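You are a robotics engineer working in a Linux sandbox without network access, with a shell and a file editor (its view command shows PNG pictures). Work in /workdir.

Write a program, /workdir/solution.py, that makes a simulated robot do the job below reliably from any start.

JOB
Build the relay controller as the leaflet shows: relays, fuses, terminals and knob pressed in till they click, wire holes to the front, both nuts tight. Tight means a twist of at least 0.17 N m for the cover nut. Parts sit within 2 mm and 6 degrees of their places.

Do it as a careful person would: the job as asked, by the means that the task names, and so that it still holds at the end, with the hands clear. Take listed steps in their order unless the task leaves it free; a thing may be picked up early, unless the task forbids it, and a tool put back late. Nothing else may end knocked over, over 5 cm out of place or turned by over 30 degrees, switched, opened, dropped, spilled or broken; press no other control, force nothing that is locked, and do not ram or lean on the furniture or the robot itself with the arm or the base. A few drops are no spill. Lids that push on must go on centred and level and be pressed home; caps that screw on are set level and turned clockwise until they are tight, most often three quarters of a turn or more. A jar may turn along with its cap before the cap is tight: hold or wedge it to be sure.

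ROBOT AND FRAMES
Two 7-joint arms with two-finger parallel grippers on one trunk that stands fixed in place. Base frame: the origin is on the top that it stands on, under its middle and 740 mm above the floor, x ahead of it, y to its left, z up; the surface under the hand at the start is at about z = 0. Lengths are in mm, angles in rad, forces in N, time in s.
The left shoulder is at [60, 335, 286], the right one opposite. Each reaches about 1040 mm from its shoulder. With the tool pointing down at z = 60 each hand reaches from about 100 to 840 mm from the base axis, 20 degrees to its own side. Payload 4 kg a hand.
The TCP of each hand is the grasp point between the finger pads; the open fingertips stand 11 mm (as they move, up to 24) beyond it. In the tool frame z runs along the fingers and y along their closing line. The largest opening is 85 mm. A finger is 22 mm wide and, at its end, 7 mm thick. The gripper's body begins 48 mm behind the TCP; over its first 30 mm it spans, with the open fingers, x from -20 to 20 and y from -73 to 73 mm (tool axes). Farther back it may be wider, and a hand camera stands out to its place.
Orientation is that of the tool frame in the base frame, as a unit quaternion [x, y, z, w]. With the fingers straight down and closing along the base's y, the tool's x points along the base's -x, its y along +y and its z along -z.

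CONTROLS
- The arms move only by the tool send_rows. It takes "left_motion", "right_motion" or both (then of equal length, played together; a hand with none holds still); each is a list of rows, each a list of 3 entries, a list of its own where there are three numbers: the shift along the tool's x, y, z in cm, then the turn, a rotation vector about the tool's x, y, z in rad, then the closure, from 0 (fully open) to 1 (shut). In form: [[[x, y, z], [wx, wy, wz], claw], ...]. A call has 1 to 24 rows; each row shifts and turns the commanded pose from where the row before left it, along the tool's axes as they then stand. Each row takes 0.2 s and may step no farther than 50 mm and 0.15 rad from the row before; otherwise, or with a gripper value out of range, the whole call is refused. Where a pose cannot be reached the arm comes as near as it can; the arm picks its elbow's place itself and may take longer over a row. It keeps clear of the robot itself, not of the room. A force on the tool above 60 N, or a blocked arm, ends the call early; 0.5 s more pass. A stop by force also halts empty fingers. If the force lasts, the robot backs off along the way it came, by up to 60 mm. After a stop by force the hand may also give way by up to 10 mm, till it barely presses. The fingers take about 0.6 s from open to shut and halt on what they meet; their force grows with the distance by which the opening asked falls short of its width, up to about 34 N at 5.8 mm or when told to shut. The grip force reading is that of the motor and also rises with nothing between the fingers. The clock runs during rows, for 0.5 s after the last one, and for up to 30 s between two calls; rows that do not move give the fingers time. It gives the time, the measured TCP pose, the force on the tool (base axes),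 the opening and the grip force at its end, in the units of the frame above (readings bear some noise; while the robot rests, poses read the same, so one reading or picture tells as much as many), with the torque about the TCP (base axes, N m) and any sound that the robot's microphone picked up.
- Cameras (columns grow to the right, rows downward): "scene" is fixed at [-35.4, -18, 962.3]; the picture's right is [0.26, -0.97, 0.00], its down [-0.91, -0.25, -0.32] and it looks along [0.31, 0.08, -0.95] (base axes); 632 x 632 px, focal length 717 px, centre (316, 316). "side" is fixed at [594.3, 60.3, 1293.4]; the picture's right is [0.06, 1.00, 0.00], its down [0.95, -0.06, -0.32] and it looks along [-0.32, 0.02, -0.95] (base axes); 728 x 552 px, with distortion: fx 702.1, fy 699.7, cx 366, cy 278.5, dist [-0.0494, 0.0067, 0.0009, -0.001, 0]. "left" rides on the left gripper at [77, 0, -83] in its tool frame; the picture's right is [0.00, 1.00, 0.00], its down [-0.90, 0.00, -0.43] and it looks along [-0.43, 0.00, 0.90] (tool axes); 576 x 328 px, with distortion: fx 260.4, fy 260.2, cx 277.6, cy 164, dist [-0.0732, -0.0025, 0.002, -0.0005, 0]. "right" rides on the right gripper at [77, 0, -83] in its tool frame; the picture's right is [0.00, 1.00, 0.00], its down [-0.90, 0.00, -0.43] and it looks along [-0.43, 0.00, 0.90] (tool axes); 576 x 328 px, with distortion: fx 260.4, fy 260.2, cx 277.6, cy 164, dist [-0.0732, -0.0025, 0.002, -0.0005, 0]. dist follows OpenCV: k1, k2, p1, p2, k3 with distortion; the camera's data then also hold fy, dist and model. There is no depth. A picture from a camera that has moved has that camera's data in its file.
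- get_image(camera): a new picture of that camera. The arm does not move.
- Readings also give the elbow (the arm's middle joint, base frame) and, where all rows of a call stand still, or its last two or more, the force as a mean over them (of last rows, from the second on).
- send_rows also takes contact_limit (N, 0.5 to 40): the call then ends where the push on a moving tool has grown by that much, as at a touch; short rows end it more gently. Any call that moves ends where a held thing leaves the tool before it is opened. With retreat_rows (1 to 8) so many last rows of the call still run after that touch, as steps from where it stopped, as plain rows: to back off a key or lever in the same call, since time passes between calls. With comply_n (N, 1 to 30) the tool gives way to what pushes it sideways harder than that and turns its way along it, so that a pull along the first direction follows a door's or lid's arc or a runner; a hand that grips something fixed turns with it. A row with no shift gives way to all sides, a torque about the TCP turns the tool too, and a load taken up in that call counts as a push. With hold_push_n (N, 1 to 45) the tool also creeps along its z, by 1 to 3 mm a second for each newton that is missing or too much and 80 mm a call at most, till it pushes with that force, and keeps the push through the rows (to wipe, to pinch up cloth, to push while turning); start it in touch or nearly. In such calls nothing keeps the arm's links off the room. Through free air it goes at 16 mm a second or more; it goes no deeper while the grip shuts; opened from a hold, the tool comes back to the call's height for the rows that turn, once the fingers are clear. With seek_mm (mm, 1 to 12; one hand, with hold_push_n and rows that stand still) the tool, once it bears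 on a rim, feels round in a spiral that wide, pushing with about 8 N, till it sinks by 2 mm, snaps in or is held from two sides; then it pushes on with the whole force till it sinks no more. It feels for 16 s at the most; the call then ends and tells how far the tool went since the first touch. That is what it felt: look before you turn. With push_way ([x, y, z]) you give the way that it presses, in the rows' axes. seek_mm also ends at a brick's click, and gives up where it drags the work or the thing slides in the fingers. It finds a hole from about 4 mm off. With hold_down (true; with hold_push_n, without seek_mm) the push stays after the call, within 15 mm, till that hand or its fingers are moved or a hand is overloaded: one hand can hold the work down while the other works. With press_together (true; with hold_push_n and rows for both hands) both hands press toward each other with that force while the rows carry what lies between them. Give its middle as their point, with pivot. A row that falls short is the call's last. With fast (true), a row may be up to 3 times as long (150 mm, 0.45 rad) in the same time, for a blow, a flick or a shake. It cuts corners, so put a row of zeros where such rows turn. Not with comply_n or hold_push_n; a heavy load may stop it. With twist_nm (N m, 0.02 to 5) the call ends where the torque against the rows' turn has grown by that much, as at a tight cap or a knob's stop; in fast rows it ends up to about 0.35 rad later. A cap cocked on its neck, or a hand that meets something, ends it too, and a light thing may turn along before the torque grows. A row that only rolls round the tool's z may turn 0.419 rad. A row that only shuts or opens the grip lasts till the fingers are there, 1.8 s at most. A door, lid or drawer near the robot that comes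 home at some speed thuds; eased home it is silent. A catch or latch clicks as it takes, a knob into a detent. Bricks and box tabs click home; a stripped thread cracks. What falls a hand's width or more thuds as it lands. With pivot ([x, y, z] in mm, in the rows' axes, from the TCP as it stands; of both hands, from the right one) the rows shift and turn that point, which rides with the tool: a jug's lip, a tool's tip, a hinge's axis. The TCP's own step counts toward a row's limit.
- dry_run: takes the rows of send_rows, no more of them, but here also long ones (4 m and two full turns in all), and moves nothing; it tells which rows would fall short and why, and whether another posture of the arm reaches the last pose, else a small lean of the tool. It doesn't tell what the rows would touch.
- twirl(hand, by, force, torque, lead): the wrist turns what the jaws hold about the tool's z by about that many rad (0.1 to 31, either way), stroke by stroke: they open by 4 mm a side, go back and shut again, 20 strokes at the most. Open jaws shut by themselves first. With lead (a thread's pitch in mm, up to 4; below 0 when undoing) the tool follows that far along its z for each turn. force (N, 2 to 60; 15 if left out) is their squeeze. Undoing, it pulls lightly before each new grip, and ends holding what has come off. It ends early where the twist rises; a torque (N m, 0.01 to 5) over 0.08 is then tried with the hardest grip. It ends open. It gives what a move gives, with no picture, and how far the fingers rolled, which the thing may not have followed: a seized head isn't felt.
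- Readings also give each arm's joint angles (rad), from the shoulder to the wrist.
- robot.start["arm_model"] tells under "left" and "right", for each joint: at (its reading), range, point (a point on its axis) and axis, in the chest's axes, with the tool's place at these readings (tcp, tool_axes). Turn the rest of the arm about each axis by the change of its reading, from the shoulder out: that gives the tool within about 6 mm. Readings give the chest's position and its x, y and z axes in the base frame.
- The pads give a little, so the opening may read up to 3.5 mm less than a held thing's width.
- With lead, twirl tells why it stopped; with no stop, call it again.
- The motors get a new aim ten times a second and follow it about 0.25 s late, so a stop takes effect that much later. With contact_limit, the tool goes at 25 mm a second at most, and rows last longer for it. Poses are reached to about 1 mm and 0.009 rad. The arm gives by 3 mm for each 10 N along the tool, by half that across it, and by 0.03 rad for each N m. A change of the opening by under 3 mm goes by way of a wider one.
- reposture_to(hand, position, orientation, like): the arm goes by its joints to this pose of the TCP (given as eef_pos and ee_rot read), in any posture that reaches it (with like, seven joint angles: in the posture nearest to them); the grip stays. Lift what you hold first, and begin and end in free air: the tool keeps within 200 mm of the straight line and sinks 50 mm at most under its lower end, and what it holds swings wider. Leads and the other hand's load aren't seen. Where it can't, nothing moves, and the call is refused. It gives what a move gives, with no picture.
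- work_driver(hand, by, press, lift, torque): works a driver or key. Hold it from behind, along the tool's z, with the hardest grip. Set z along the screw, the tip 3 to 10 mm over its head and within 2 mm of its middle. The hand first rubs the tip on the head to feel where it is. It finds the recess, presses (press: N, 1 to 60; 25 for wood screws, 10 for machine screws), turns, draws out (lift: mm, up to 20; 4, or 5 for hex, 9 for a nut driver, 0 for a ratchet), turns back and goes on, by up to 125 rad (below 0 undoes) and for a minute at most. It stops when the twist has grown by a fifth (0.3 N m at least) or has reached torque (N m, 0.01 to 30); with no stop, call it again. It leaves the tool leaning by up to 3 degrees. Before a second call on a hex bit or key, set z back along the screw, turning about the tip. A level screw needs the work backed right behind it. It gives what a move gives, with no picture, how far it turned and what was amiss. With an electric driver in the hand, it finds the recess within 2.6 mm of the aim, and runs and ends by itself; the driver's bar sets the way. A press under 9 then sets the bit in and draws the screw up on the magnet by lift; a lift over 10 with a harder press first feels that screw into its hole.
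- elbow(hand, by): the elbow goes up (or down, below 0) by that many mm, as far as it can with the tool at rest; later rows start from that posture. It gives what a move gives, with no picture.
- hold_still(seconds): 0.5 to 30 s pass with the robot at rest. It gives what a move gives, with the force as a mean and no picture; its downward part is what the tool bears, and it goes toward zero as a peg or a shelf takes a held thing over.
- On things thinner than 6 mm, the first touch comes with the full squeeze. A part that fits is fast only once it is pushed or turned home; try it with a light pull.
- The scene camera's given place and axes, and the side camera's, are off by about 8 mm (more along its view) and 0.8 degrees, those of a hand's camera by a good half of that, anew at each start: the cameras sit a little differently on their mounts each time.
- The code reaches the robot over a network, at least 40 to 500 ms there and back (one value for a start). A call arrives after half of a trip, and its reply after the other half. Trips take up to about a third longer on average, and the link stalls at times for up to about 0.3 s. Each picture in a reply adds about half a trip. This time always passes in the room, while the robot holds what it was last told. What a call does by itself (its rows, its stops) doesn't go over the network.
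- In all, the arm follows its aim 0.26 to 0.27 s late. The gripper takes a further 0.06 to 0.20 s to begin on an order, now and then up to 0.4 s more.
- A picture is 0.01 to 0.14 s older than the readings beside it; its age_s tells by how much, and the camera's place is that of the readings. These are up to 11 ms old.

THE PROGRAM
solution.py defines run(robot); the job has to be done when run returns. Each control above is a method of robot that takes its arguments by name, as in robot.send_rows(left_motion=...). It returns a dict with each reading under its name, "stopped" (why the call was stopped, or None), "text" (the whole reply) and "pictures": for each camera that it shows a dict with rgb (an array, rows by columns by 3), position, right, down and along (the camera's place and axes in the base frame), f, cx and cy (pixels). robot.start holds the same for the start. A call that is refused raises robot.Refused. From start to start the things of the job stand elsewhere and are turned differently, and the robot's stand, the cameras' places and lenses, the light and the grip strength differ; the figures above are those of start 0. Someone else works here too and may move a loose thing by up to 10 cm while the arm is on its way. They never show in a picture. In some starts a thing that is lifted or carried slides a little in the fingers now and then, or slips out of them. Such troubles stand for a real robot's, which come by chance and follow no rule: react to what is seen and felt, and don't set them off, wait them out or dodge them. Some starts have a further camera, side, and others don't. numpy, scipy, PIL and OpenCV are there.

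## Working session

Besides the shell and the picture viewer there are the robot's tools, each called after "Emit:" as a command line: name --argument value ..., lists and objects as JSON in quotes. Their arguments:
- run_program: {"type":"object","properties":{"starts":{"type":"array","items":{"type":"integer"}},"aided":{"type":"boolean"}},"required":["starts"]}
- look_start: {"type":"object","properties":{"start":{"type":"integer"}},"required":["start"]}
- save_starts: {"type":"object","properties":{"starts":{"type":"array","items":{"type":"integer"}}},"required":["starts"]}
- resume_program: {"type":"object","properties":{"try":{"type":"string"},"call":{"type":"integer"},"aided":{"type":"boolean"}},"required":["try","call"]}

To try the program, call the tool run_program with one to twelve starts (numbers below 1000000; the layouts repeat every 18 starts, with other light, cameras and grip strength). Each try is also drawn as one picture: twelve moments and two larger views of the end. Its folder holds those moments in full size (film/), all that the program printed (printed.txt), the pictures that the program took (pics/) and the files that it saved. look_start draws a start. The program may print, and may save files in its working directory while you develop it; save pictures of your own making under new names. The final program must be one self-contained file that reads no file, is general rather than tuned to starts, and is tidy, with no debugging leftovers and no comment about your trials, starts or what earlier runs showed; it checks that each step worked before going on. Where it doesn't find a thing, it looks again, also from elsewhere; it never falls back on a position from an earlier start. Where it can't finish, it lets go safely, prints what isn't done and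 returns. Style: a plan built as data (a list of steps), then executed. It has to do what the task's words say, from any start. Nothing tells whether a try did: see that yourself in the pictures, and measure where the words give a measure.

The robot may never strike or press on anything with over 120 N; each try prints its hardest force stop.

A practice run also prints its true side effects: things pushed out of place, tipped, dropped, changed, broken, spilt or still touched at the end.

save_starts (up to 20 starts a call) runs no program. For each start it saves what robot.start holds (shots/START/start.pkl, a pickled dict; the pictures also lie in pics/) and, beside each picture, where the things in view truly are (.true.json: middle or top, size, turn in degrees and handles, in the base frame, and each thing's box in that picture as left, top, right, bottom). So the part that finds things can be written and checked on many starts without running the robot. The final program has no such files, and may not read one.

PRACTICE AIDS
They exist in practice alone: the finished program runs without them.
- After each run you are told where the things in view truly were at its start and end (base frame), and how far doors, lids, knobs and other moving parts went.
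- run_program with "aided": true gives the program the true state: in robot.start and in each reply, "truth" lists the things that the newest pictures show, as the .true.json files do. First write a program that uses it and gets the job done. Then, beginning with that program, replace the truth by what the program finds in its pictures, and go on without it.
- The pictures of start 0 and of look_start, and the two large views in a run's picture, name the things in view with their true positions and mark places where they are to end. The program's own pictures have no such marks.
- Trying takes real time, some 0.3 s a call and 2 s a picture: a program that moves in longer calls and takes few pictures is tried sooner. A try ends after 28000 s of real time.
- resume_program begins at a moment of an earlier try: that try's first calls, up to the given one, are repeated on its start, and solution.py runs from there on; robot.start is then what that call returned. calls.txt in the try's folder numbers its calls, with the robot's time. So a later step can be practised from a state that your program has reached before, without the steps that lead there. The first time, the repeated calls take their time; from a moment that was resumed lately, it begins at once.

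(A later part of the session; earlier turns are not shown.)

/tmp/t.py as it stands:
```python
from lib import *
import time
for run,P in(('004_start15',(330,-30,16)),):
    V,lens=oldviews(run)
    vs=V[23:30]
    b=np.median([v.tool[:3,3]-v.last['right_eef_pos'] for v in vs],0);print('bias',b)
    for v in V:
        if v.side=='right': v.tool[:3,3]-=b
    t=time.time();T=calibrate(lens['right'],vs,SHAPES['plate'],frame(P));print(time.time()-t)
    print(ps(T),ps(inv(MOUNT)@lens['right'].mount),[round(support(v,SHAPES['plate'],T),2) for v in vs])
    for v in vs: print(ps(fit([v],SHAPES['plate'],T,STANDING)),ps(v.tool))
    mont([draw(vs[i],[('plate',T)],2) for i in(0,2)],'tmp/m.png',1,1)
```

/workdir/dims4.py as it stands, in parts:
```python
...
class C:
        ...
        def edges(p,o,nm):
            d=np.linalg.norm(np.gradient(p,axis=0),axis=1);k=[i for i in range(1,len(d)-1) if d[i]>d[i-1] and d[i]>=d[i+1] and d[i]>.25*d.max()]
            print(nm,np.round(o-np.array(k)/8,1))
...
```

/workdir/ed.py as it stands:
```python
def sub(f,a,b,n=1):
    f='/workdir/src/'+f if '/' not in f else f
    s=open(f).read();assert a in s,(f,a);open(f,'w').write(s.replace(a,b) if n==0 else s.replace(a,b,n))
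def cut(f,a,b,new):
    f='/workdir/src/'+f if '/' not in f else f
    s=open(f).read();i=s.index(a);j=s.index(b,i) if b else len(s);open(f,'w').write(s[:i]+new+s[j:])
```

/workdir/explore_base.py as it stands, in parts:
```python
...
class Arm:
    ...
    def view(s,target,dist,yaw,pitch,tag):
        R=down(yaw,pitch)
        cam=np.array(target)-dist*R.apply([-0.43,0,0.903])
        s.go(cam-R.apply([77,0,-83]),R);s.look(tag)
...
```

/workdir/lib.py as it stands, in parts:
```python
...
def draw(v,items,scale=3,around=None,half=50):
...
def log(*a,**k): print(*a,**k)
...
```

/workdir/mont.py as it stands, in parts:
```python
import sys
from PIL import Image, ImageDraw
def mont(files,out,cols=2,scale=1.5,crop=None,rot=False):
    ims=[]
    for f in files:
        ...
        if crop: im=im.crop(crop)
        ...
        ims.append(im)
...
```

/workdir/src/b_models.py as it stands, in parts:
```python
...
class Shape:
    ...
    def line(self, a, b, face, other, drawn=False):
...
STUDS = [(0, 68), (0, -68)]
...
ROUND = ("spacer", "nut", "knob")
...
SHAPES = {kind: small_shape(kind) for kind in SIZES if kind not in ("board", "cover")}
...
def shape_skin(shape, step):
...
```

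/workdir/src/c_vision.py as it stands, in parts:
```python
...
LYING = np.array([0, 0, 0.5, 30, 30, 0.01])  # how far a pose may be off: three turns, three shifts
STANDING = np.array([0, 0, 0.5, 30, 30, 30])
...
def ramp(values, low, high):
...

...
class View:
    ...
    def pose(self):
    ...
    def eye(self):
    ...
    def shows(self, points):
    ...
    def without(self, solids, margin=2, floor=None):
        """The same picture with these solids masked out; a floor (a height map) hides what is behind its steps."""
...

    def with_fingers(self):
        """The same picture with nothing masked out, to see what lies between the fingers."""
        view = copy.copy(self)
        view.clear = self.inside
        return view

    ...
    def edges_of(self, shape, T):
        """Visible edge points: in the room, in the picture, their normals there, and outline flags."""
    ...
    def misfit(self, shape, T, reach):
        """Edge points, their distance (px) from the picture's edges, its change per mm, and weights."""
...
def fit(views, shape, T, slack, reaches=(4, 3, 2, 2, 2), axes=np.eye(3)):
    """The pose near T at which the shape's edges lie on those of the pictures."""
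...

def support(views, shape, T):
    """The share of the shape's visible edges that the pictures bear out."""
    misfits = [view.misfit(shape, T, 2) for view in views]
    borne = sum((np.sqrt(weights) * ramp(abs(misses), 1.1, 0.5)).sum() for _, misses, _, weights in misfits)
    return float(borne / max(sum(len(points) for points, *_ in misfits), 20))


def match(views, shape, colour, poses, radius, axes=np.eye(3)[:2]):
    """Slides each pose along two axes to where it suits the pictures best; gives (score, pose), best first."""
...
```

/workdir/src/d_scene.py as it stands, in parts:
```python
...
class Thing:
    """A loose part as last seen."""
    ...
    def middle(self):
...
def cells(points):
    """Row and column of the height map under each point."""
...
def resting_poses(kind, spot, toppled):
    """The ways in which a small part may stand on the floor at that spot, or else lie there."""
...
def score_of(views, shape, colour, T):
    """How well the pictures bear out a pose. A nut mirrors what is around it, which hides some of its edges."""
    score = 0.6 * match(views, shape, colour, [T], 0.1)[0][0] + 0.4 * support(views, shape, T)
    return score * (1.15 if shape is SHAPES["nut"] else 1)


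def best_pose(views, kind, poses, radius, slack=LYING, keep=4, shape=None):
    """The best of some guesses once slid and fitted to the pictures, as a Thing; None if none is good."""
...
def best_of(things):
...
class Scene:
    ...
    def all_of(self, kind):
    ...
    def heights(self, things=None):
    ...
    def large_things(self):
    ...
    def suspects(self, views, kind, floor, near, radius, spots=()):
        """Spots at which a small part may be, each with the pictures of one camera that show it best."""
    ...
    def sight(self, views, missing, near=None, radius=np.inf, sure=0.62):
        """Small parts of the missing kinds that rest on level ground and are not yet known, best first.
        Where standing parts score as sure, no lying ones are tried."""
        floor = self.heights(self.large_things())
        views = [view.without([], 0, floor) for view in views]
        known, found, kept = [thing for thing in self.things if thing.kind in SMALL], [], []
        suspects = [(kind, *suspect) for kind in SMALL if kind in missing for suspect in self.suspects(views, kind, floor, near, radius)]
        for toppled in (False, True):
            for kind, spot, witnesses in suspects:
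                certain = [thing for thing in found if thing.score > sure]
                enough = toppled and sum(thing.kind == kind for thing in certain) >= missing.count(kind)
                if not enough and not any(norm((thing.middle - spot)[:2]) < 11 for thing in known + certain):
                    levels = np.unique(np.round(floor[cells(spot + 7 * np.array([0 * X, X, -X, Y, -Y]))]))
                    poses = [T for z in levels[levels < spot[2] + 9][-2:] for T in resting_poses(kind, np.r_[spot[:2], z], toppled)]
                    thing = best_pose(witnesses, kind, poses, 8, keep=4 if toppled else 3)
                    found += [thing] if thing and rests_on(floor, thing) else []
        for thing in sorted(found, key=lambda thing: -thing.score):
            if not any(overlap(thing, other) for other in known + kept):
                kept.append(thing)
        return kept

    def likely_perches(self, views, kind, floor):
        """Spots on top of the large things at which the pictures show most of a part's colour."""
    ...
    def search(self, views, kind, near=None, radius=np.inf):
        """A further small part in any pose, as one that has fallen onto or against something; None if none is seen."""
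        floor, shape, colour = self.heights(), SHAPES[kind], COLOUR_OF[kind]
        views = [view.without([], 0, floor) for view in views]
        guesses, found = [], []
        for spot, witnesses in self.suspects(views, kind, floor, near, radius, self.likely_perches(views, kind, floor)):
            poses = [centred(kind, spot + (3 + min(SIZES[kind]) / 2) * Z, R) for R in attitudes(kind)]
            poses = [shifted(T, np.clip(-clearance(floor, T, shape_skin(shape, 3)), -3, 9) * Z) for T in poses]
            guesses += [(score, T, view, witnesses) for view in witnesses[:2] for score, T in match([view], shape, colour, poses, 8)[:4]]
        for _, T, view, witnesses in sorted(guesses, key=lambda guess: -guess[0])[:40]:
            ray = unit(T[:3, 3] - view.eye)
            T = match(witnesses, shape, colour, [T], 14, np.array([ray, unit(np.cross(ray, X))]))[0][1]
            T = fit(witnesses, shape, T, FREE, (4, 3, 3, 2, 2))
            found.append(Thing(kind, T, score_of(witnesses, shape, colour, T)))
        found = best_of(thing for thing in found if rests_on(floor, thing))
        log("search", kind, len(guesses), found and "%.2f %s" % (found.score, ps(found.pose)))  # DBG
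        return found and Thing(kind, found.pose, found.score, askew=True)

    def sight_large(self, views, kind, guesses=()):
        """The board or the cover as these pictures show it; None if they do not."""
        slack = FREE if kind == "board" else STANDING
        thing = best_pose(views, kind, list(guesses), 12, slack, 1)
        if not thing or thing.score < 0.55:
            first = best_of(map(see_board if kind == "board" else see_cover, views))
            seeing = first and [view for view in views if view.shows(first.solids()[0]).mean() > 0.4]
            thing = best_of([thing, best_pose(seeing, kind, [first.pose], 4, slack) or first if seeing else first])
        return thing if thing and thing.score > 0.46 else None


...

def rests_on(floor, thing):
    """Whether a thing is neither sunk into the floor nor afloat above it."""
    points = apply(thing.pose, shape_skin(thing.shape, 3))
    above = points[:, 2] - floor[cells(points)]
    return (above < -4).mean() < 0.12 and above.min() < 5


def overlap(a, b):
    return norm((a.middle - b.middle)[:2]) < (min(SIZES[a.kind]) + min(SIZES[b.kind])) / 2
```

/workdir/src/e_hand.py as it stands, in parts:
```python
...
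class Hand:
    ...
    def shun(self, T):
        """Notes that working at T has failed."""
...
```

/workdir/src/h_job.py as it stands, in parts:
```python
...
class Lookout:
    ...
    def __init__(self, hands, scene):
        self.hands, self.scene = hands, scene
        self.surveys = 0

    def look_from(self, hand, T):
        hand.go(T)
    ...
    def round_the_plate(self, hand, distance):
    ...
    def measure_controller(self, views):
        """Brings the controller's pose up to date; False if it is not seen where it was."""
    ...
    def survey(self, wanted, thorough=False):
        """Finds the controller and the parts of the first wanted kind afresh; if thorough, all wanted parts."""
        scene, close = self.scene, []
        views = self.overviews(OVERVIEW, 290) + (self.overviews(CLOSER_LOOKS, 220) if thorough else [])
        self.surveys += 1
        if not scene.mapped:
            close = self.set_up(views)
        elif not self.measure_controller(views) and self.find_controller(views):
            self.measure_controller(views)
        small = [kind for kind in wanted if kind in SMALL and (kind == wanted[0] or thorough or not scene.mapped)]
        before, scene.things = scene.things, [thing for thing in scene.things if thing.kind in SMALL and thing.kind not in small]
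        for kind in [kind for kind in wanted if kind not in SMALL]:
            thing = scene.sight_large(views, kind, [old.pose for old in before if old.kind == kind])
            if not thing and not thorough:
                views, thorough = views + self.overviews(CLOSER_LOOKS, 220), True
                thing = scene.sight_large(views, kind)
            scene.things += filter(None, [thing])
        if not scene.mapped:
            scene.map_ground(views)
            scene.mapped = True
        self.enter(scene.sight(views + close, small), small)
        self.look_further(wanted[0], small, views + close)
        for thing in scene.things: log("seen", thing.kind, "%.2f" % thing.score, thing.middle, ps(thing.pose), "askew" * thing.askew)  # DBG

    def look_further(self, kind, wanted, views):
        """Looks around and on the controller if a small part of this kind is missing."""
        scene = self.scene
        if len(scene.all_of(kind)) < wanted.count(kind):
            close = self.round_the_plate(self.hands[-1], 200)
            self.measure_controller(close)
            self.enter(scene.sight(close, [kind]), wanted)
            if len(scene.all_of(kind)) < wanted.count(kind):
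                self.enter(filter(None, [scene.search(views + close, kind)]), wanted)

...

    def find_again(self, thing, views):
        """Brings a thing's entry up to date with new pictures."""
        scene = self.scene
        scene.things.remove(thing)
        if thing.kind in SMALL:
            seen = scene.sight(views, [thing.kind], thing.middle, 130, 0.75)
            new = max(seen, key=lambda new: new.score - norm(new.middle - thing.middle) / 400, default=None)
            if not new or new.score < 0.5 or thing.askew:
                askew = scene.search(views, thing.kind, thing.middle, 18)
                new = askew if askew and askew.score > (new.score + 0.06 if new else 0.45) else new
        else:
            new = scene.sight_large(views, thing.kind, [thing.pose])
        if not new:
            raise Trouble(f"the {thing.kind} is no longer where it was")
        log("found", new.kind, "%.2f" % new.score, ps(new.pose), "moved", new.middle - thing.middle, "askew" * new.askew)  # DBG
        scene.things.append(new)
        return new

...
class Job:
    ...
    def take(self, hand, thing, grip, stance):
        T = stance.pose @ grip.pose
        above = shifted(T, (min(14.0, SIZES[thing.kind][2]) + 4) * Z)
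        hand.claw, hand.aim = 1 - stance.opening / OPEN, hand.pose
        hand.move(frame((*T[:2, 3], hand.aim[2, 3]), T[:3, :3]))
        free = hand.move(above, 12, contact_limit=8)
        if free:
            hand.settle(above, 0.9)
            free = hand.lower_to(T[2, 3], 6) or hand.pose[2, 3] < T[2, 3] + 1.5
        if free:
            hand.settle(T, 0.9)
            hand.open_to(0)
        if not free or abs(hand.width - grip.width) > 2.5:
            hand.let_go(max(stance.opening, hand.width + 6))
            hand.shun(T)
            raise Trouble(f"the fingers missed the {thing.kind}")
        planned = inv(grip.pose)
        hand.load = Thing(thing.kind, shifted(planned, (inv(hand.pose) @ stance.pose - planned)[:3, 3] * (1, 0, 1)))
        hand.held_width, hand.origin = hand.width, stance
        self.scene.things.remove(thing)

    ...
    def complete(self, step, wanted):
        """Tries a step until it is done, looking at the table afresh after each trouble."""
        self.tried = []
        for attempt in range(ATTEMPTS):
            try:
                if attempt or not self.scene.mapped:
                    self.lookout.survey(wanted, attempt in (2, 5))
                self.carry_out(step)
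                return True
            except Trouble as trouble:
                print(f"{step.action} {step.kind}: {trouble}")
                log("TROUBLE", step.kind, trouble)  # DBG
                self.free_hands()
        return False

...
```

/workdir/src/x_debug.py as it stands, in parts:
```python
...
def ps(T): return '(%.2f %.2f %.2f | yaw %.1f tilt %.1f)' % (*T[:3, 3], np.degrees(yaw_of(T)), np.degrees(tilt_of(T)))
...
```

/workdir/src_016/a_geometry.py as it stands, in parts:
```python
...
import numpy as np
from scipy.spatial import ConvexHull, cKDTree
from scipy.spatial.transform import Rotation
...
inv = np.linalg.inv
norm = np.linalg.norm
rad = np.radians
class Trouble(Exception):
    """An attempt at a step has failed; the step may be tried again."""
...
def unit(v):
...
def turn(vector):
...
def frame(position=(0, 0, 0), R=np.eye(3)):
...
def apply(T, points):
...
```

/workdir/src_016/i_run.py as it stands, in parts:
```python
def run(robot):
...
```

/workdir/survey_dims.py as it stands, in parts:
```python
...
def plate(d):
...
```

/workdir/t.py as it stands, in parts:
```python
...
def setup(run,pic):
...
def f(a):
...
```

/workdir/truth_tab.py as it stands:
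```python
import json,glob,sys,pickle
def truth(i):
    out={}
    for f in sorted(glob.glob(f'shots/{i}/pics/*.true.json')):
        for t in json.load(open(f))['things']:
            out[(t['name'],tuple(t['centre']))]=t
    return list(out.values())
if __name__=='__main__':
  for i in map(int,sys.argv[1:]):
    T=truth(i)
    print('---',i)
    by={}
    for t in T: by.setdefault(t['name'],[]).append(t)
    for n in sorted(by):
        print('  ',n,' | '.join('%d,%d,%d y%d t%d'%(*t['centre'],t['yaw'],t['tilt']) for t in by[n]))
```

View /workdir/tmp/a.png

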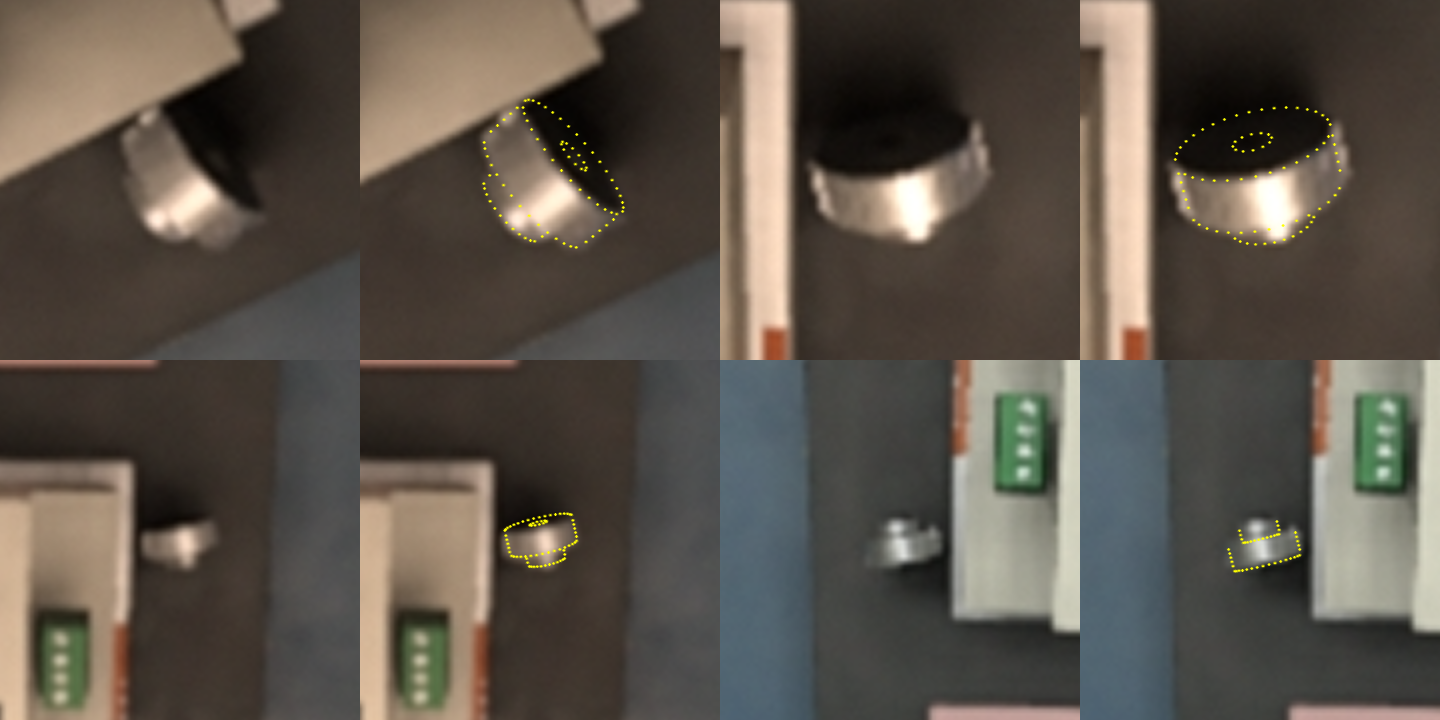

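```bash
cd /workdir; cat > t2.py <<'EOF'
from t import *
V,job=setup('016_start67',132)
S=job.scene
views=[V[i] for i in list(range(108,113))+list(range(117,122))+list(range(126,132))]
t=time.time()
print([ (n.kind,n.score,ps(n.pose)) for n in S.sight(views,['nut'])],time.time()-t)
n=S.search(views,'nut');print(time.time()-t)
ims=[]
for i in (126,127,128,129):
    c=n.middle if n else S.plate[:3,3]+60*Z
    ims+= [draw(V[i],[],3,c,60),draw(V[i],[('nut',n.pose)] if n else [],3,c,60)]
mont(ims,'tmp/a.png',4,1)
EOF
python3 t2.py; grep -i "nut" runs/016_start67/printed.txt | tail -5; ls runs/016_start67
```

```text
[('nut', np.float64(0.5091420590266789), '(199.78 340.80 12.75 | yaw 86.8 tilt 45.0)')] 5.9783618450164795
search nut 992 0.65 (277.48 116.25 74.10 | yaw -0.0 tilt 0.1)
37.34686088562012
screw on nut: the plate is not in sight
screw on nut: no nut is in sight
screw on nut: no nut is in sight
screw on nut: no nut is in sight
screw on nut: no nut is in sight
calls.txt
film
film.png
log.txt
pics
pics.pkl
printed.txt
solution.py
state_01.b64
state_02.b64
state_03.b64
state_04.b64
state_05.b64
state_06.b64
state_07.b64
state_08.b64
state_09.b64
state_10.b64
state_11.b64
state_12.b64
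state_13.b64
state_14.b64
state_15.b64
```

View /workdir/tmp/a.png

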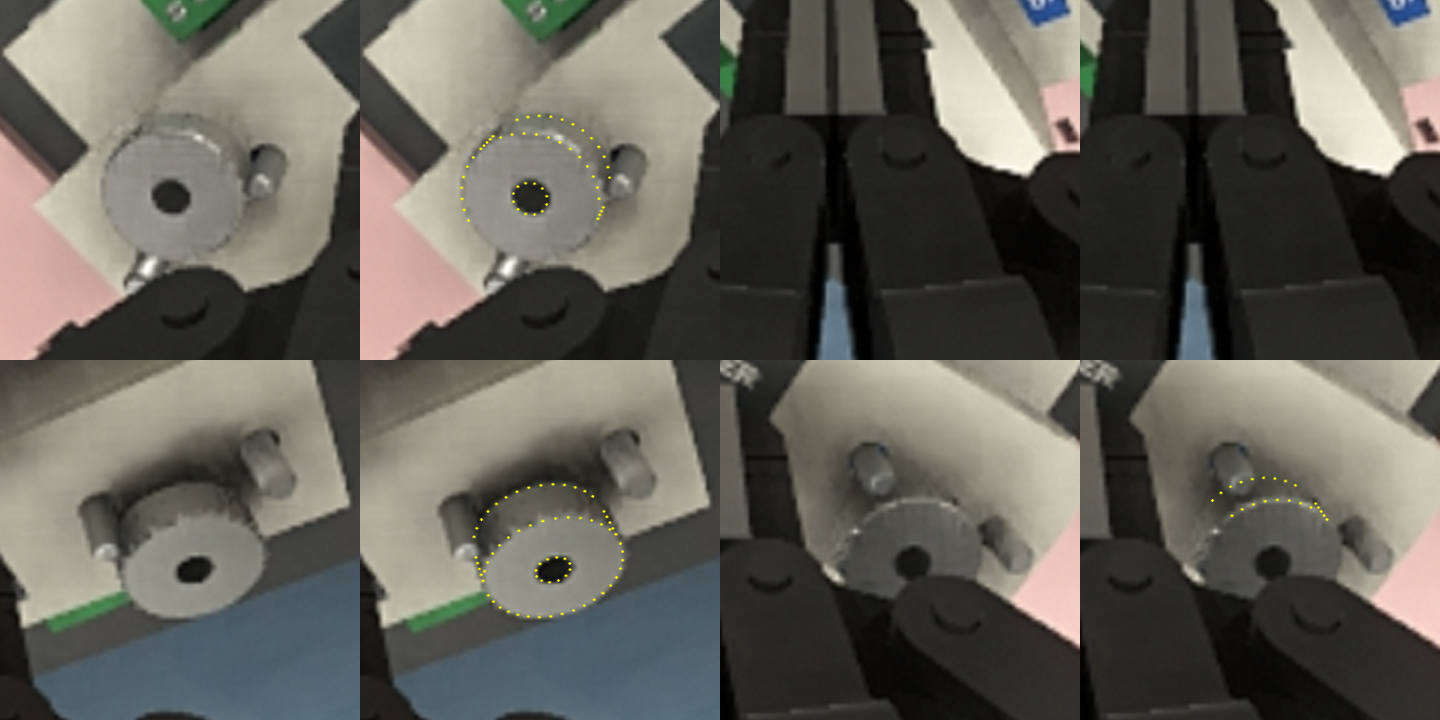

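```bash
cd /workdir; cat > t2.py <<'EOF'
from t import *
V,job=setup('016_start67',132)
S=job.scene
views=[V[i] for i in list(range(108,113))+list(range(117,122))+list(range(126,132))]
n=S.sight(views,['nut'])[0]
ims=[]
for v in views:
    if v.shows(n.middle[None]).all(): ims+= [draw(v,[],3,n.middle,40),draw(v,[('nut',n.pose)],3,n.middle,40)]
mont(ims,'tmp/a.png',6,1)
EOF
python3 t2.py
```

```text
(no output)
```

View /workdir/tmp/a.png

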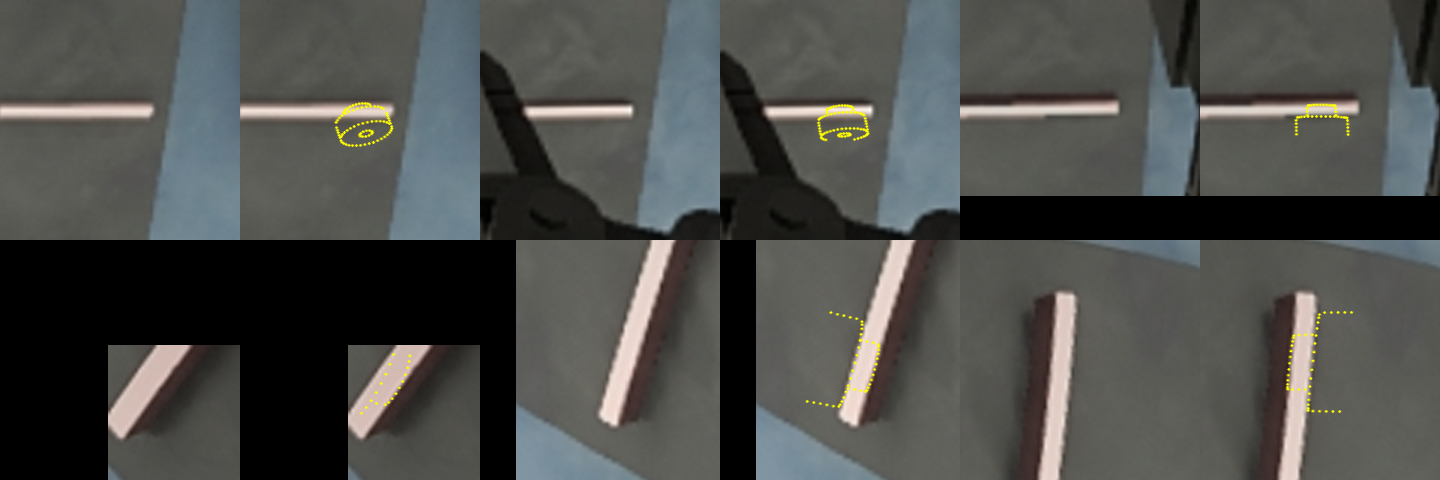

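```bash
cd /workdir; cat > t2.py <<'EOF'
from t import *
import lib, scipy.linalg as sl
def weakest(views,shape,T):
    A,B=np.zeros((3,3)),np.zeros((3,3))
    for v in views:
        _,m,c,w=v.misfit(shape,T,2);u=unit(c);b=np.sqrt(w)*ramp(abs(m),1.1,0.5)
        A+=u.T@u;B+=u.T@(u*b[:,None])
    e=0.05*np.trace(A)+1;s=np.trace(B)/(np.trace(A)+1e-9)
    return s,sl.eigh(B+e*s*np.eye(3),A+e*np.eye(3),eigvals_only=True)[0]
orig=lib.best_pose
def bp(views,kind,poses,radius,slack=LYING,keep=4,shape=None):
    t=orig(views,kind,poses,radius,slack,keep,shape)
    if t: t.w=weakest(views,t.shape,t.pose)
    return t
lib.best_pose=bp
lib.log=lambda *a,**k:None
NAMES={'controller board':'board','controller cover':'cover','cover nut':'nut','plug-in relay':'relay'}
def g(run):
    V,job=setup(run,20);S=job.scene;S.things=S.large_things()
    T=[(NAMES.get(t['name'],t['name']),t) for t in truth(int(run.split('start')[1])%18)];o=run
    seen=S.sight([V[i] for i in range(20)],['nut']*3+['spacer']*5+['knob']*2+['supply terminal']*2,sure=0.62)
    for th in seen:
        c=[t for n,t in T if n==th.kind and norm((np.array(t['centre'])-th.middle)[:2])<5.5]
        o+='\n  %s %s %.2f  %.2f %.2f'%('ok   ' if c else 'FALSE',th.kind,th.score,*th.w)+('' if c else ps(th.pose))
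    return o
if __name__=='__main__':
    V,job=setup('016_start67',132);S=job.scene
    views=[V[i] for i in list(range(108,113))+list(range(117,122))+list(range(126,132))]
    print([(n.score,n.w) for n in S.sight(views,['nut'])])
    V,job=setup('016_start54',125);S=job.scene;S.things=[]
    print([(n.score,n.w,n.middle) for n in S.sight([V[i] for i in range(117,125)],['nut'])])
    print([(n.score,n.w,n.middle) for n in S.sight([V[i] for i in range(125,127)],['nut'],np.array([255,14,20.]),130)])
    for o in Pool(2).imap(g,['016_start%d'%i for i in (54,55,59,65,67,70)]): print(o,flush=True)
EOF
time python3 t2.py
```

```text
[(np.float64(0.5091420590266789), (np.float64(0.4657812647231066), np.float64(0.11296469161200229)))]
[(np.float64(0.48554833259432173), (np.float64(0.5825576057821853), np.float64(0.1325829764823498)), array([ 504.06, -561.45,    9.7 ]))]
[(np.float64(0.4496059805701377), (np.float64(0.5401160824242429), np.float64(0.5001762675051437)), array([249.99,  12.41,  20.  ]))]
016_start54
  ok    nut 0.82  0.80 0.75
  ok    spacer 0.74  0.85 0.72
  ok    nut 0.72  0.74 0.68
  ok    spacer 0.67  0.71 0.67
  ok    spacer 0.65  0.76 0.67
  ok    spacer 0.64  0.78 0.71
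  ok    supply terminal 0.59  0.77 0.66
  FALSE knob 0.58  0.75 0.68(349.88 -204.01 14.00 | yaw -0.0 tilt 0.0)
  FALSE nut 0.46  0.56 0.16(318.90 -555.97 4.75 | yaw -89.6 tilt 45.0)
  FALSE nut 0.43  0.48 0.33(282.02 -150.66 26.00 | yaw -2.4 tilt 90.0)
016_start55
  ok    nut 0.83  0.84 0.77
  ok    nut 0.77  0.75 0.74
  ok    spacer 0.69  0.74 0.69
  ok    spacer 0.68  0.74 0.70
  ok    spacer 0.67  0.84 0.74
  ok    spacer 0.66  0.72 0.64
  FALSE knob 0.53  0.65 0.56(369.24 -220.25 14.00 | yaw -0.0 tilt 0.0)
  ok    supply terminal 0.44  0.52 0.45
  FALSE nut 0.42  0.49 0.14(639.92 -559.08 4.75 | yaw -93.0 tilt 45.0)
016_start59
  ok    nut 0.82  0.82 0.76
  ok    nut 0.81  0.85 0.81
  ok    spacer 0.73  0.84 0.79
  ok    spacer 0.71  0.81 0.72
  ok    spacer 0.69  0.80 0.74
  ok    spacer 0.67  0.79 0.72
  ok    supply terminal 0.62  0.79 0.72
  FALSE knob 0.61  0.80 0.73(364.12 -219.67 14.00 | yaw -0.0 tilt 0.0)
  FALSE nut 0.48  0.58 0.15(616.51 -558.08 4.75 | yaw -91.9 tilt 45.0)
  FALSE supply terminal 0.42  0.46 0.33(266.04 298.68 8.00 | yaw -91.7 tilt 0.0)
  FALSE nut 0.41  0.44 0.34(298.11 -150.64 18.75 | yaw 168.1 tilt 45.0)
016_start65
  ok    nut 0.81  0.79 0.73
  ok    nut 0.75  0.74 0.67
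  ok    spacer 0.71  0.76 0.65
  ok    spacer 0.70  0.88 0.81
  ok    spacer 0.69  0.82 0.76
  ok    spacer 0.61  0.71 0.61
  FALSE knob 0.55  0.69 0.58(349.30 -203.88 14.00 | yaw -0.0 tilt 0.0)
  ok    supply terminal 0.52  0.69 0.59
  FALSE nut 0.51  0.52 0.26(309.91 240.54 12.75 | yaw 93.6 tilt 45.0)
  FALSE nut 0.41  0.43 0.36(416.97 -87.79 18.75 | yaw 165.5 tilt 45.0)
016_start67
  ok    nut 0.77  0.76 0.69
  ok    nut 0.77  0.76 0.72
  ok    spacer 0.72  0.82 0.78
  ok    spacer 0.70  0.76 0.66
  ok    spacer 0.70  0.76 0.57
  ok    supply terminal 0.69  0.87 0.84
  FALSE knob 0.61  0.71 0.59(297.31 -123.05 14.00 | yaw -0.0 tilt 0.0)
  FALSE nut 0.53  0.53 0.16(254.58 340.50 12.75 | yaw 88.6 tilt 45.0)
  ok    spacer 0.50  0.54 0.48
016_start70
  ok    spacer 0.79  0.88 0.82
  ok    nut 0.78  0.78 0.73
  ok    spacer 0.77  0.83 0.82
  ok    nut 0.73  0.74 0.69
  ok    spacer 0.66  0.81 0.74
  FALSE knob 0.63  0.84 0.77(337.40 -147.24 14.00 | yaw -0.0 tilt 0.0)
  ok    supply terminal 0.59  0.79 0.74
  ok    spacer 0.59  0.64 0.54
  FALSE supply terminal 0.41  0.58 0.44(288.56 -26.13 14.00 | yaw 179.6 tilt 0.0)
real	3m52.193s
user	7m2.206s
sys	0m3.164s
```

```bash
cd /workdir; cat > t3.py <<'EOF'
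from t2 import *
V,job=setup('016_start54',125);S=job.scene;S.things=[]
floor=S.heights([]);views=[V[i].without([],0,floor) for i in range(117,125)]
true=frame((248.65,19.2,20),turn(rad(-76)*Z)@turn(rad(90)*Y))
for spot,w in S.suspects(views,'nut',floor,None,np.inf):
    if norm(spot[:2]-(250,12))<30:
        print(spot,[v.n for v in w])
        poses=resting_poses('nut',np.r_[spot[:2],8],True)
        for s,T in match(w,SHAPES['nut'],None,poses,8)[:6]:
            T2=fit(w,SHAPES['nut'],T,LYING,(3,2,2))
            print('%.2f'%s,ps(T),'%.2f'%score_of(w,SHAPES['nut'],None,T2),weakest(w,SHAPES['nut'],T2))
for v in views:
    if v.shows(true[None,:3,3]).all(): print(v.n,score_of([v],SHAPES['nut'],None,true),weakest([v],SHAPES['nut'],true))
for i in range(135,160):
    v=V[i].without([],0,floor)
    if v.shows(true[None,:3,3]).all(): print(v.n,v.side,'%.0f'%norm(v.eye-true[:3,3]),score_of([v],SHAPES['nut'],None,true),weakest([v],SHAPES['nut'],true))
EOF
time python3 t3.py
```

```text
[247.39  13.48   8.  ] [123, 122]
0.28 (248.82 14.91 22.00 | yaw 0.0 tilt 180.0) 0.34 (np.float64(0.3312792127984143), np.float64(0.2905614108466481))
0.25 (251.54 14.91 20.00 | yaw 180.0 tilt 90.0) 0.34 (np.float64(0.3604215708525854), np.float64(0.322606326669657))
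0.24 (249.87 13.09 20.00 | yaw 165.0 tilt 90.0) 0.27 (np.float64(0.2553522505442465), np.float64(0.18356639856036697))
0.23 (255.95 5.68 12.75 | yaw 90.0 tilt 45.0) 0.40 (np.float64(0.4586970348884966), np.float64(0.420629902027079))
0.23 (254.67 5.85 12.75 | yaw 75.0 tilt 45.0) 0.36 (np.float64(0.36859904190843507), np.float64(0.3121315137739268))
0.23 (252.71 21.67 20.00 | yaw -75.0 tilt 90.0) 0.43 (np.float64(0.5350650207639147), np.float64(0.40513962484929905))
118 0.300314218809882 (np.float64(0.30918903988792434), np.float64(0.28601749209362104))
119 0.4138862380612994 (np.float64(0.3679756119200634), np.float64(0.34620972037336556))
120 0.35879987801236174 (np.float64(0.4255666361807051), np.float64(0.39284514993078884))
122 0.3324595027815697 (np.float64(0.454445376347187), np.float64(0.4303674456314505))
123 0.4489273418615841 (np.float64(0.5732675480317639), np.float64(0.506398116454725))
135 left 350 0.3709480630333421 (np.float64(0.3716885859884664), np.float64(0.3056949178744165))
137 right 430 0.30331292086516665 (np.float64(0.3880141699974029), np.float64(0.3620082917879477))
138 right 369 0.44708707934540476 (np.float64(0.5492835002823135), np.float64(0.5160466713041766))
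140 right 312 0.46612233001619396 (np.float64(0.5923814417839359), np.float64(0.5395009620616634))
144 right 339 0.3798496324825712 (np.float64(0.4485767052318612), np.float64(0.38360962274470484))
145 right 224 0.3350951379535449 (np.float64(0.3081530640218605), np.float64(0.2644479874017508))
147 right 247 0.4527748591605669 (np.float64(0.6116208129160038), np.float64(0.5526384424127091))
148 right 244 0.3530701794641757 (np.float64(0.3035451493799421), np.float64(0.16814319887356252))
149 right 230 0.3396884612532793 (np.float64(0.3147472686662479), np.float64(0.2657953616585791))
150 right 202 0.3584521048425661 (np.float64(0.3554667458033354), np.float64(0.32296206969128166))
152 left 429 0.2726734396324152 (np.float64(0.2757440895727383), np.float64(0.23685304138161611))
153 left 373 0.4453863439932333 (np.float64(0.42992503936232096), np.float64(0.3720340272401298))
155 left 300 0.38744144890706517 (np.float64(0.3838012203700207), np.float64(0.36497898834385223))
159 left 351 0.3469741855673026 (np.float64(0.3786618162304266), np.float64(0.36337949596575186))
real	0m3.466s
user	0m2.973s
sys	0m0.405s
```

```bash
cd /workdir; python3 - <<'EOF'
from ed import *
sub('c_vision.py','''def support(views, shape, T):
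    """The share of the shape's visible edges that the pictures bear out."""
    misfits = [view.misfit(shape, T, 2) for view in views]
    borne = sum((np.sqrt(weights) * ramp(abs(misses), 1.1, 0.5)).sum() for _, misses, _, weights in misfits)
    return float(borne / max(sum(len(points) for points, *_ in misfits), 20))
''','''def borne_edges(views, shape, T):
    """For each visible edge point: how well the pictures bear it out, and the direction in which it fixes the shape."""
    misfits = [view.misfit(shape, T, 2) for view in views]
    return (np.concatenate([[]] + [np.sqrt(weights) * ramp(abs(misses), 1.1, 0.5) for _, misses, _, weights in misfits]),
            np.vstack([np.zeros((0, 3))] + [unit(change) for _, _, change, _ in misfits]))


def support(views, shape, T):
    """The share of the shape's visible edges that the pictures bear out."""
    borne, _ = borne_edges(views, shape, T)
    return float(borne.sum() / max(len(borne), 20))


def weakest_support(views, shape, T):
    """That share in the direction in which it is least; it is low where a shape merely lies along a straight edge."""
    borne, ways = borne_edges(views, shape, T)
    spare = (0.05 * len(borne) + 1) * np.eye(3)
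    return eigh(ways.T @ (ways * borne[:, None]) + spare * borne.sum() / max(len(borne), 20), ways.T @ ways + spare)[0][0]
''')
sub('a_geometry.py','from scipy.spatial import ConvexHull, cKDTree','from scipy.linalg import eigh\nfrom scipy.spatial import ConvexHull')
sub('d_scene.py','''    """How well the pictures bear out a pose. A nut mirrors what is around it, which hides some of its edges."""
    score = 0.6 * match(views, shape, colour, [T], 0.1)[0][0] + 0.4 * support(views, shape, T)
    return score * (1.15 if shape is SHAPES["nut"] else 1)
''','''    """How well the pictures bear out a pose. A nut mirrors what is around it, which hides some of its edges."""
    score = 0.6 * match(views, shape, colour, [T], 0.1)[0][0] + 0.4 * support(views, shape, T)
    return score * (1.3 - 0.15 * abs(T[2, 2]) if shape is SHAPES["nut"] else 1)
''')
sub('d_scene.py','''                    thing = best_pose(witnesses, kind, poses, 8, keep=4 if toppled else 3)
                    found += [thing] if thing and rests_on(floor, thing) else []
''','''                    thing = best_pose(witnesses, kind, poses, 8, keep=8 if toppled else 3)
                    found += [thing] if thing and plausible(witnesses, floor, thing) else []
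''')
sub('d_scene.py','''            found.append(Thing(kind, T, score_of(witnesses, shape, colour, T)))
        found = best_of(thing for thing in found if rests_on(floor, thing))
        log("search", kind, len(guesses), found and "%.2f %s" % (found.score, ps(found.pose)))  # DBG
        return found and Thing(kind, found.pose, found.score, askew=True)
''','''            thing = Thing(kind, T, score_of(witnesses, shape, colour, T) - 0.08, askew=True)
            found += [thing] if plausible(witnesses, floor, thing) else []
        log("search", kind, len(guesses), *["%.2f %s" % (t.score, ps(t.pose)) for t in sorted(found, key=lambda t: -t.score)[:1]])  # DBG
        return best_of(found)
''')
cut('d_scene.py','def rests_on(','def overlap','''def plausible(views, floor, thing):
    """Whether a thing is neither sunk into the floor nor afloat above it, and shows edges all round."""
    points = apply(thing.pose, shape_skin(thing.shape, 3))
    above = points[:, 2] - floor[cells(points)]
    return (above < -4).mean() < 0.12 and above.min() < 5 and weakest_support(views, thing.shape, thing.pose) > 0.28


''')
sub('h_job.py','''        self.surveys = 0
''','''        self.surveys = 0
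        self.phantoms = []  # where a closer look or the fingers have found nothing
''')
sub('h_job.py','self.look_further(wanted[0], small, views + close)','self.look_further(wanted[0], small, views + close, thorough)')
cut('h_job.py','    def look_further','    def find_again','''    def lacks(self, kind, wanted):
        real = [thing for thing in self.scene.all_of(kind) if all(norm(thing.middle - spot) > 12 for spot in self.phantoms)]
        return len(real) < wanted.count(kind)

    def look_further(self, kind, wanted, views, thorough):
        """Looks around the controller for a missing small part and, if thorough, on it too."""
        if self.lacks(kind, wanted):
            close = self.round_the_plate(self.hands[self.surveys % 2], 200)
            self.measure_controller(close)
            self.enter(self.scene.sight(close, [kind]), wanted)
            if thorough and self.lacks(kind, wanted):
                self.enter(filter(None, [self.scene.search(views + close, kind)]), wanted)

    def enter(self, things, wanted):
        """Adds new things to the scene, doubtful ones only while some of their kind are missing."""
        for thing in things:
            if thing.score > 0.6 or self.lacks(thing.kind, wanted):
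                self.scene.things.append(thing)

''')
sub('h_job.py','''                new = askew if askew and askew.score > (new.score + 0.06 if new else 0.45) else new
''','''                new = best_of([new, askew])
''')
sub('h_job.py','''        if not new:
            raise Trouble(f"the {thing.kind} is no longer where it was")
''','''        if not new:
            self.phantoms.append(thing.middle)
            raise Trouble(f"the {thing.kind} is no longer where it was")
''')
sub('h_job.py','''            hand.shun(T)
            raise Trouble(f"the fingers missed''','''            hand.shun(T)
            self.lookout.phantoms.append(thing.middle)
            raise Trouble(f"the fingers missed''')
sub('h_job.py','self.lookout.survey(wanted, attempt in (2, 5))','self.lookout.survey(wanted, attempt in (2, 4, 6))')
EOF
grep -n cKDTree src/[a-t]_*.py
cat > t3.py <<'EOF'
from t import *
import lib
def g(a):
    if a==0:
        V,job=setup('016_start54',125);S=job.scene;S.things=[]
        print('54 overview',[(n.score,ps(n.pose)) for n in S.sight([V[i] for i in range(117,125)],['nut'])])
        print('54 close',[(n.score,ps(n.pose)) for n in S.sight([V[i] for i in range(135,151)],['nut'])])
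        f(('016_start54',(125,126),'nut'))
        return
    # null distribution of the search
    run,pic,r,kind=a
    V,job=setup(run,pic);S=job.scene;t=time.time()
    n=S.search([V[i] for i in r],kind);print(a,'%.0fs'%(time.time()-t),flush=True)
if __name__=='__main__':
    Pool(2).map(g,[0]+[('016_start54',151,range(135,151),k) for k in ('knob',)]+[('016_start69',150,range(120,150),'nut')]+[(r,20,range(20),k) for r in ('016_start55','016_start70') for k in ('spacer','relay','supply terminal','blue fuse')],1)
EOF
time python3 t3.py
```

```text
search knob 156 0.39 (301.79 317.14 27.47 | yaw 23.6 tilt 127.5)
('016_start54', 151, range(135, 151), 'knob') 7s
54 overview [(np.float64(0.45169758010764866), '(253.52 21.39 20.00 | yaw -75.4 tilt 90.0)')]
54 close [(np.float64(0.4725682309135317), '(253.35 2.13 20.00 | yaw 103.7 tilt 90.0)')]
found nut 0.52 (248.65 19.20 20.00 | yaw -76.0 tilt 90.0) moved [-7.83 -3.57 -0.  ] 
('016_start54', (125, 126), 'nut') was (259.51 9.11 20.00 | yaw 101.0 tilt 90.0) 0s
search nut 956 0.53 (273.04 -92.47 55.89 | yaw 3.2 tilt 86.2)
('016_start69', 150, range(120, 150), 'nut') 32s
search spacer 2780 0.42 (168.05 160.18 12.55 | yaw -2.2 tilt 73.8)
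('016_start55', 20, range(0, 20), 'spacer') 32s
search relay 144 0.34 (422.87 325.98 94.05 | yaw 5.9 tilt 123.0)
('016_start55', 20, range(0, 20), 'relay') 36s
search blue fuse 128 0.35 (208.96 336.73 17.57 | yaw 75.8 tilt 82.1)
('016_start55', 20, range(0, 20), 'blue fuse') 27s
search supply terminal 364 0.37 (443.07 286.28 59.38 | yaw 100.7 tilt 165.1)
('016_start55', 20, range(0, 20), 'supply terminal') 79s
search spacer 2728 0.57 (470.76 -29.74 6.36 | yaw -6.5 tilt 86.2)
('016_start70', 20, range(0, 20), 'spacer') 36s
search relay 152 0.24 (440.17 360.81 88.50 | yaw 72.2 tilt 155.1)
('016_start70', 20, range(0, 20), 'relay') 36s
search blue fuse 148 0.60 (350.07 -94.49 14.85 | yaw 178.5 tilt 1.1)
('016_start70', 20, range(0, 20), 'blue fuse') 61s
search supply terminal 432 0.52 (444.47 341.22 41.20 | yaw -1.5 tilt 55.3)
('016_start70', 20, range(0, 20), 'supply terminal') 125s
real	4m24.982s
user	7m53.437s
sys	0m1.950s
```

```bash
cd /workdir; cat > t3.py <<'EOF'
from t import *
V,job=setup('016_start69',150);S=job.scene
n=S.search([V[i] for i in range(120,150)],'nut')
ims=[]
for i in range(120,150):
    v=V[i]
    if v.shows(n.middle[None]).all() and norm(v.eye-n.middle)<300 and len(ims)<8: ims+= [draw(v,[],3,n.middle,50),draw(v,[('nut',n.pose)],3,n.middle,50)]
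V,job=setup('016_start70',20);c=np.array([444.47,341.22,48.])
print([(t.kind,t.middle) for t in job.scene.things])
for i in range(4): ims.append(draw(V[i],[],3,c,50))
mont(ims,'tmp/a.png',4,1)
EOF
python3 t3.py
```

```text
search nut 956 0.53 (273.04 -92.47 55.89 | yaw 3.2 tilt 86.2)
[('board', array([230.42, 374.16,  21.22])), ('cover', array([405.67, 376.24,  37.93])), ('spacer', array([456.11, -97.98,  14.  ])), ('nut', array([241.31,  68.95,  15.  ])), ('blue fuse', array([202.89, 301.62,  19.5 ])), ('relay', array([408.5 , -33.24,  28.5 ])), ('relay', array([ 409.14, -154.97,   28.5 ])), ('relay', array([408.05, -93.7 ,  28.5 ])), ('spacer', array([342.87, 229.43,  14.  ])), ('supply terminal', array([ 289.91, -154.41,   27.  ])), ('red fuse', array([349.02, -34.88,  26.5 ])), ('green terminal', array([287.83, -92.11,  27.  ])), ('spacer', array([183.51, 206.94,   6.  ])), ('knob', array([ 335.23, -145.62,   22.15])), ('green terminal', array([288.63, -35.15,  27.  ])), ('nut', array([228.28, 228.18,  15.  ]))]
```

View /workdir/tmp/a.png

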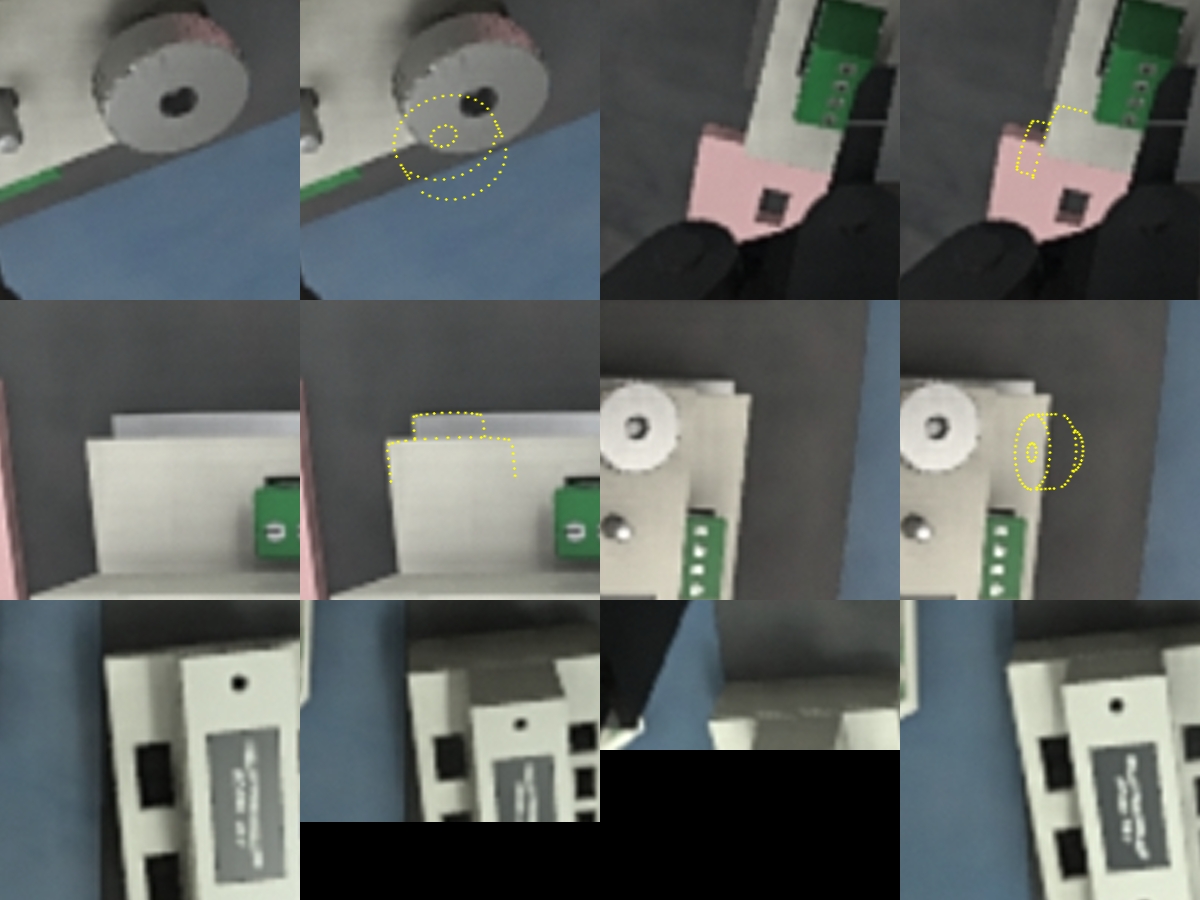

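```bash
cd /workdir; python3 - <<'EOF'
from ed import *
sub('c_vision.py','''    def with_fingers(self):''','''    def without_edges(self, placed):
        """The same picture with the edges of these known things, given as (shape, pose), masked out."""
        marks = np.zeros(self.clear.shape, np.uint8)
        for shape, T in placed:
            for pixel, normal in zip(*self.edges_of(shape, T)[1:3]):
                cv2.line(marks, *((pixel + side * normal[::-1] * (1, -1)).round().astype(int).tolist() for side in (-4, 4)), 1, 2)
        view = copy.copy(self)
        view.clear = self.clear & (marks == 0)
        return view

    def with_fingers(self):''')
sub('d_scene.py','''        guesses, found = [], []
        for spot, witnesses in self.suspects(views, kind, floor, near, radius, self.likely_perches(views, kind, floor)):
''','''        known = [(self.build, self.plate)] + [(thing.shape, thing.pose) for thing in self.things]
        unexplained = {view: view.without_edges(known) for view in views}
        guesses, found = [], []
        for spot, witnesses in self.suspects(views, kind, floor, near, radius, self.likely_perches(views, kind, floor)):
            witnesses = [unexplained[view] for view in witnesses]
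''')
sub('d_scene.py','''    def sight_large(''','''    def sight_in_place(self, views, kind, place):
        """A small part that stands in its place or on its way into it; None if there is none."""
        views = [view.without_edges([(self.build, self.plate)]) for view in views]
        poses = [self.plate @ frame(place + up * Z) for up in np.arange(0, 15, 2.5)]
        thing = best_pose(views, kind, poses, 1.5, STANDING * (1, 1, 0.1 * (kind not in ROUND), 0.03, 0.03, 0.1), 3)
        log("in place", kind, len(views), thing and ("%.2f" % thing.score, (inv(self.plate) @ thing.pose)[:3, 3] - place))  # DBG
        return thing if thing and norm((inv(self.plate) @ thing.pose)[:2, 3] - place[:2]) < 2.5 else None

    def sight_large(''')
EOF
cat > t3.py <<'EOF'
from t import *
def g(a):
    run,pic,r,kind=a
    V,job=setup(run,pic);S=job.scene;t=time.time()
    if kind=='nut':
        for pl in STUDS: S.sight_in_place([V[i] for i in r][-6:],'nut',(*pl,58))
    n=S.search([V[i] for i in r],kind);print(a,len(S.fitted),'%.0fs'%(time.time()-t),flush=True)
if __name__=='__main__':
    Pool(2).map(g,[('016_start69',150,range(120,140),'nut'),('016_start67',132,list(range(108,113))+list(range(117,122))+list(range(126,132)),'nut')]+[('016_start70',20,range(20),k) for k in ('spacer','supply terminal')],1)
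EOF
time python3 t3.py; sed -n 615,700p runs/016_start69/log.txt | grep PIC | tr -d '\n'
```

```text
in place nut 6 None
in place nut 6 ('0.74', array([-1.03,  0.34,  2.49]))
search nut 944 0.55 (328.57 -99.31 76.28 | yaw 0.1 tilt 2.8)
('016_start69', 150, range(120, 140), 'nut') 15 61s
in place nut 6 None
in place nut 6 None
search nut 992 0.56 (277.59 116.41 74.16 | yaw 0.0 tilt 0.4)
('016_start67', 132, [108, 109, 110, 111, 112, 117, 118, 119, 120, 121, 126, 127, 128, 129, 130, 131], 'nut') 15 62s
search spacer 2728 0.57 (470.76 -29.74 6.36 | yaw -6.5 tilt 86.2)
('016_start70', 20, range(0, 20), 'spacer') 0 55s
search supply terminal 432 0.34 (256.69 398.39 46.62 | yaw 31.4 tilt 132.2)
('016_start70', 20, range(0, 20), 'supply terminal') 0 117s
   #404 l PIC 92   #406 l PIC 93   #408 l PIC 94   #410 l PIC 95   #413 r PIC 96   #415 r PIC 97   #417 r PIC 98   #419 r PIC 99   #422 l PIC 100   #424 l PIC 101   #426 l PIC 102   #428 l PIC 103   #430 l PIC 104   #432 l PIC 105   #434 l PIC 106   #436 l PIC 107   #438 l PIC 108   #441 r PIC 109   #443 r PIC 110   #445 r PIC 111   #447 r PIC 112   #449 r PIC 113   #451 r PIC 114   #453 r PIC 115   #455 r PIC 116   #457 r PIC 117   #459 r PIC 118   #461 r PIC 119   #463 r PIC 120   #465 r PIC 121   #467 r PIC 122   #469 r PIC 123   #472 l PIC 124   #474 l PIC 125   #476 l PIC 126   #478 l PIC 127   #480 l PIC 128
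real	3m0.181s
user	4m49.851s
sys	0m2.308s
```

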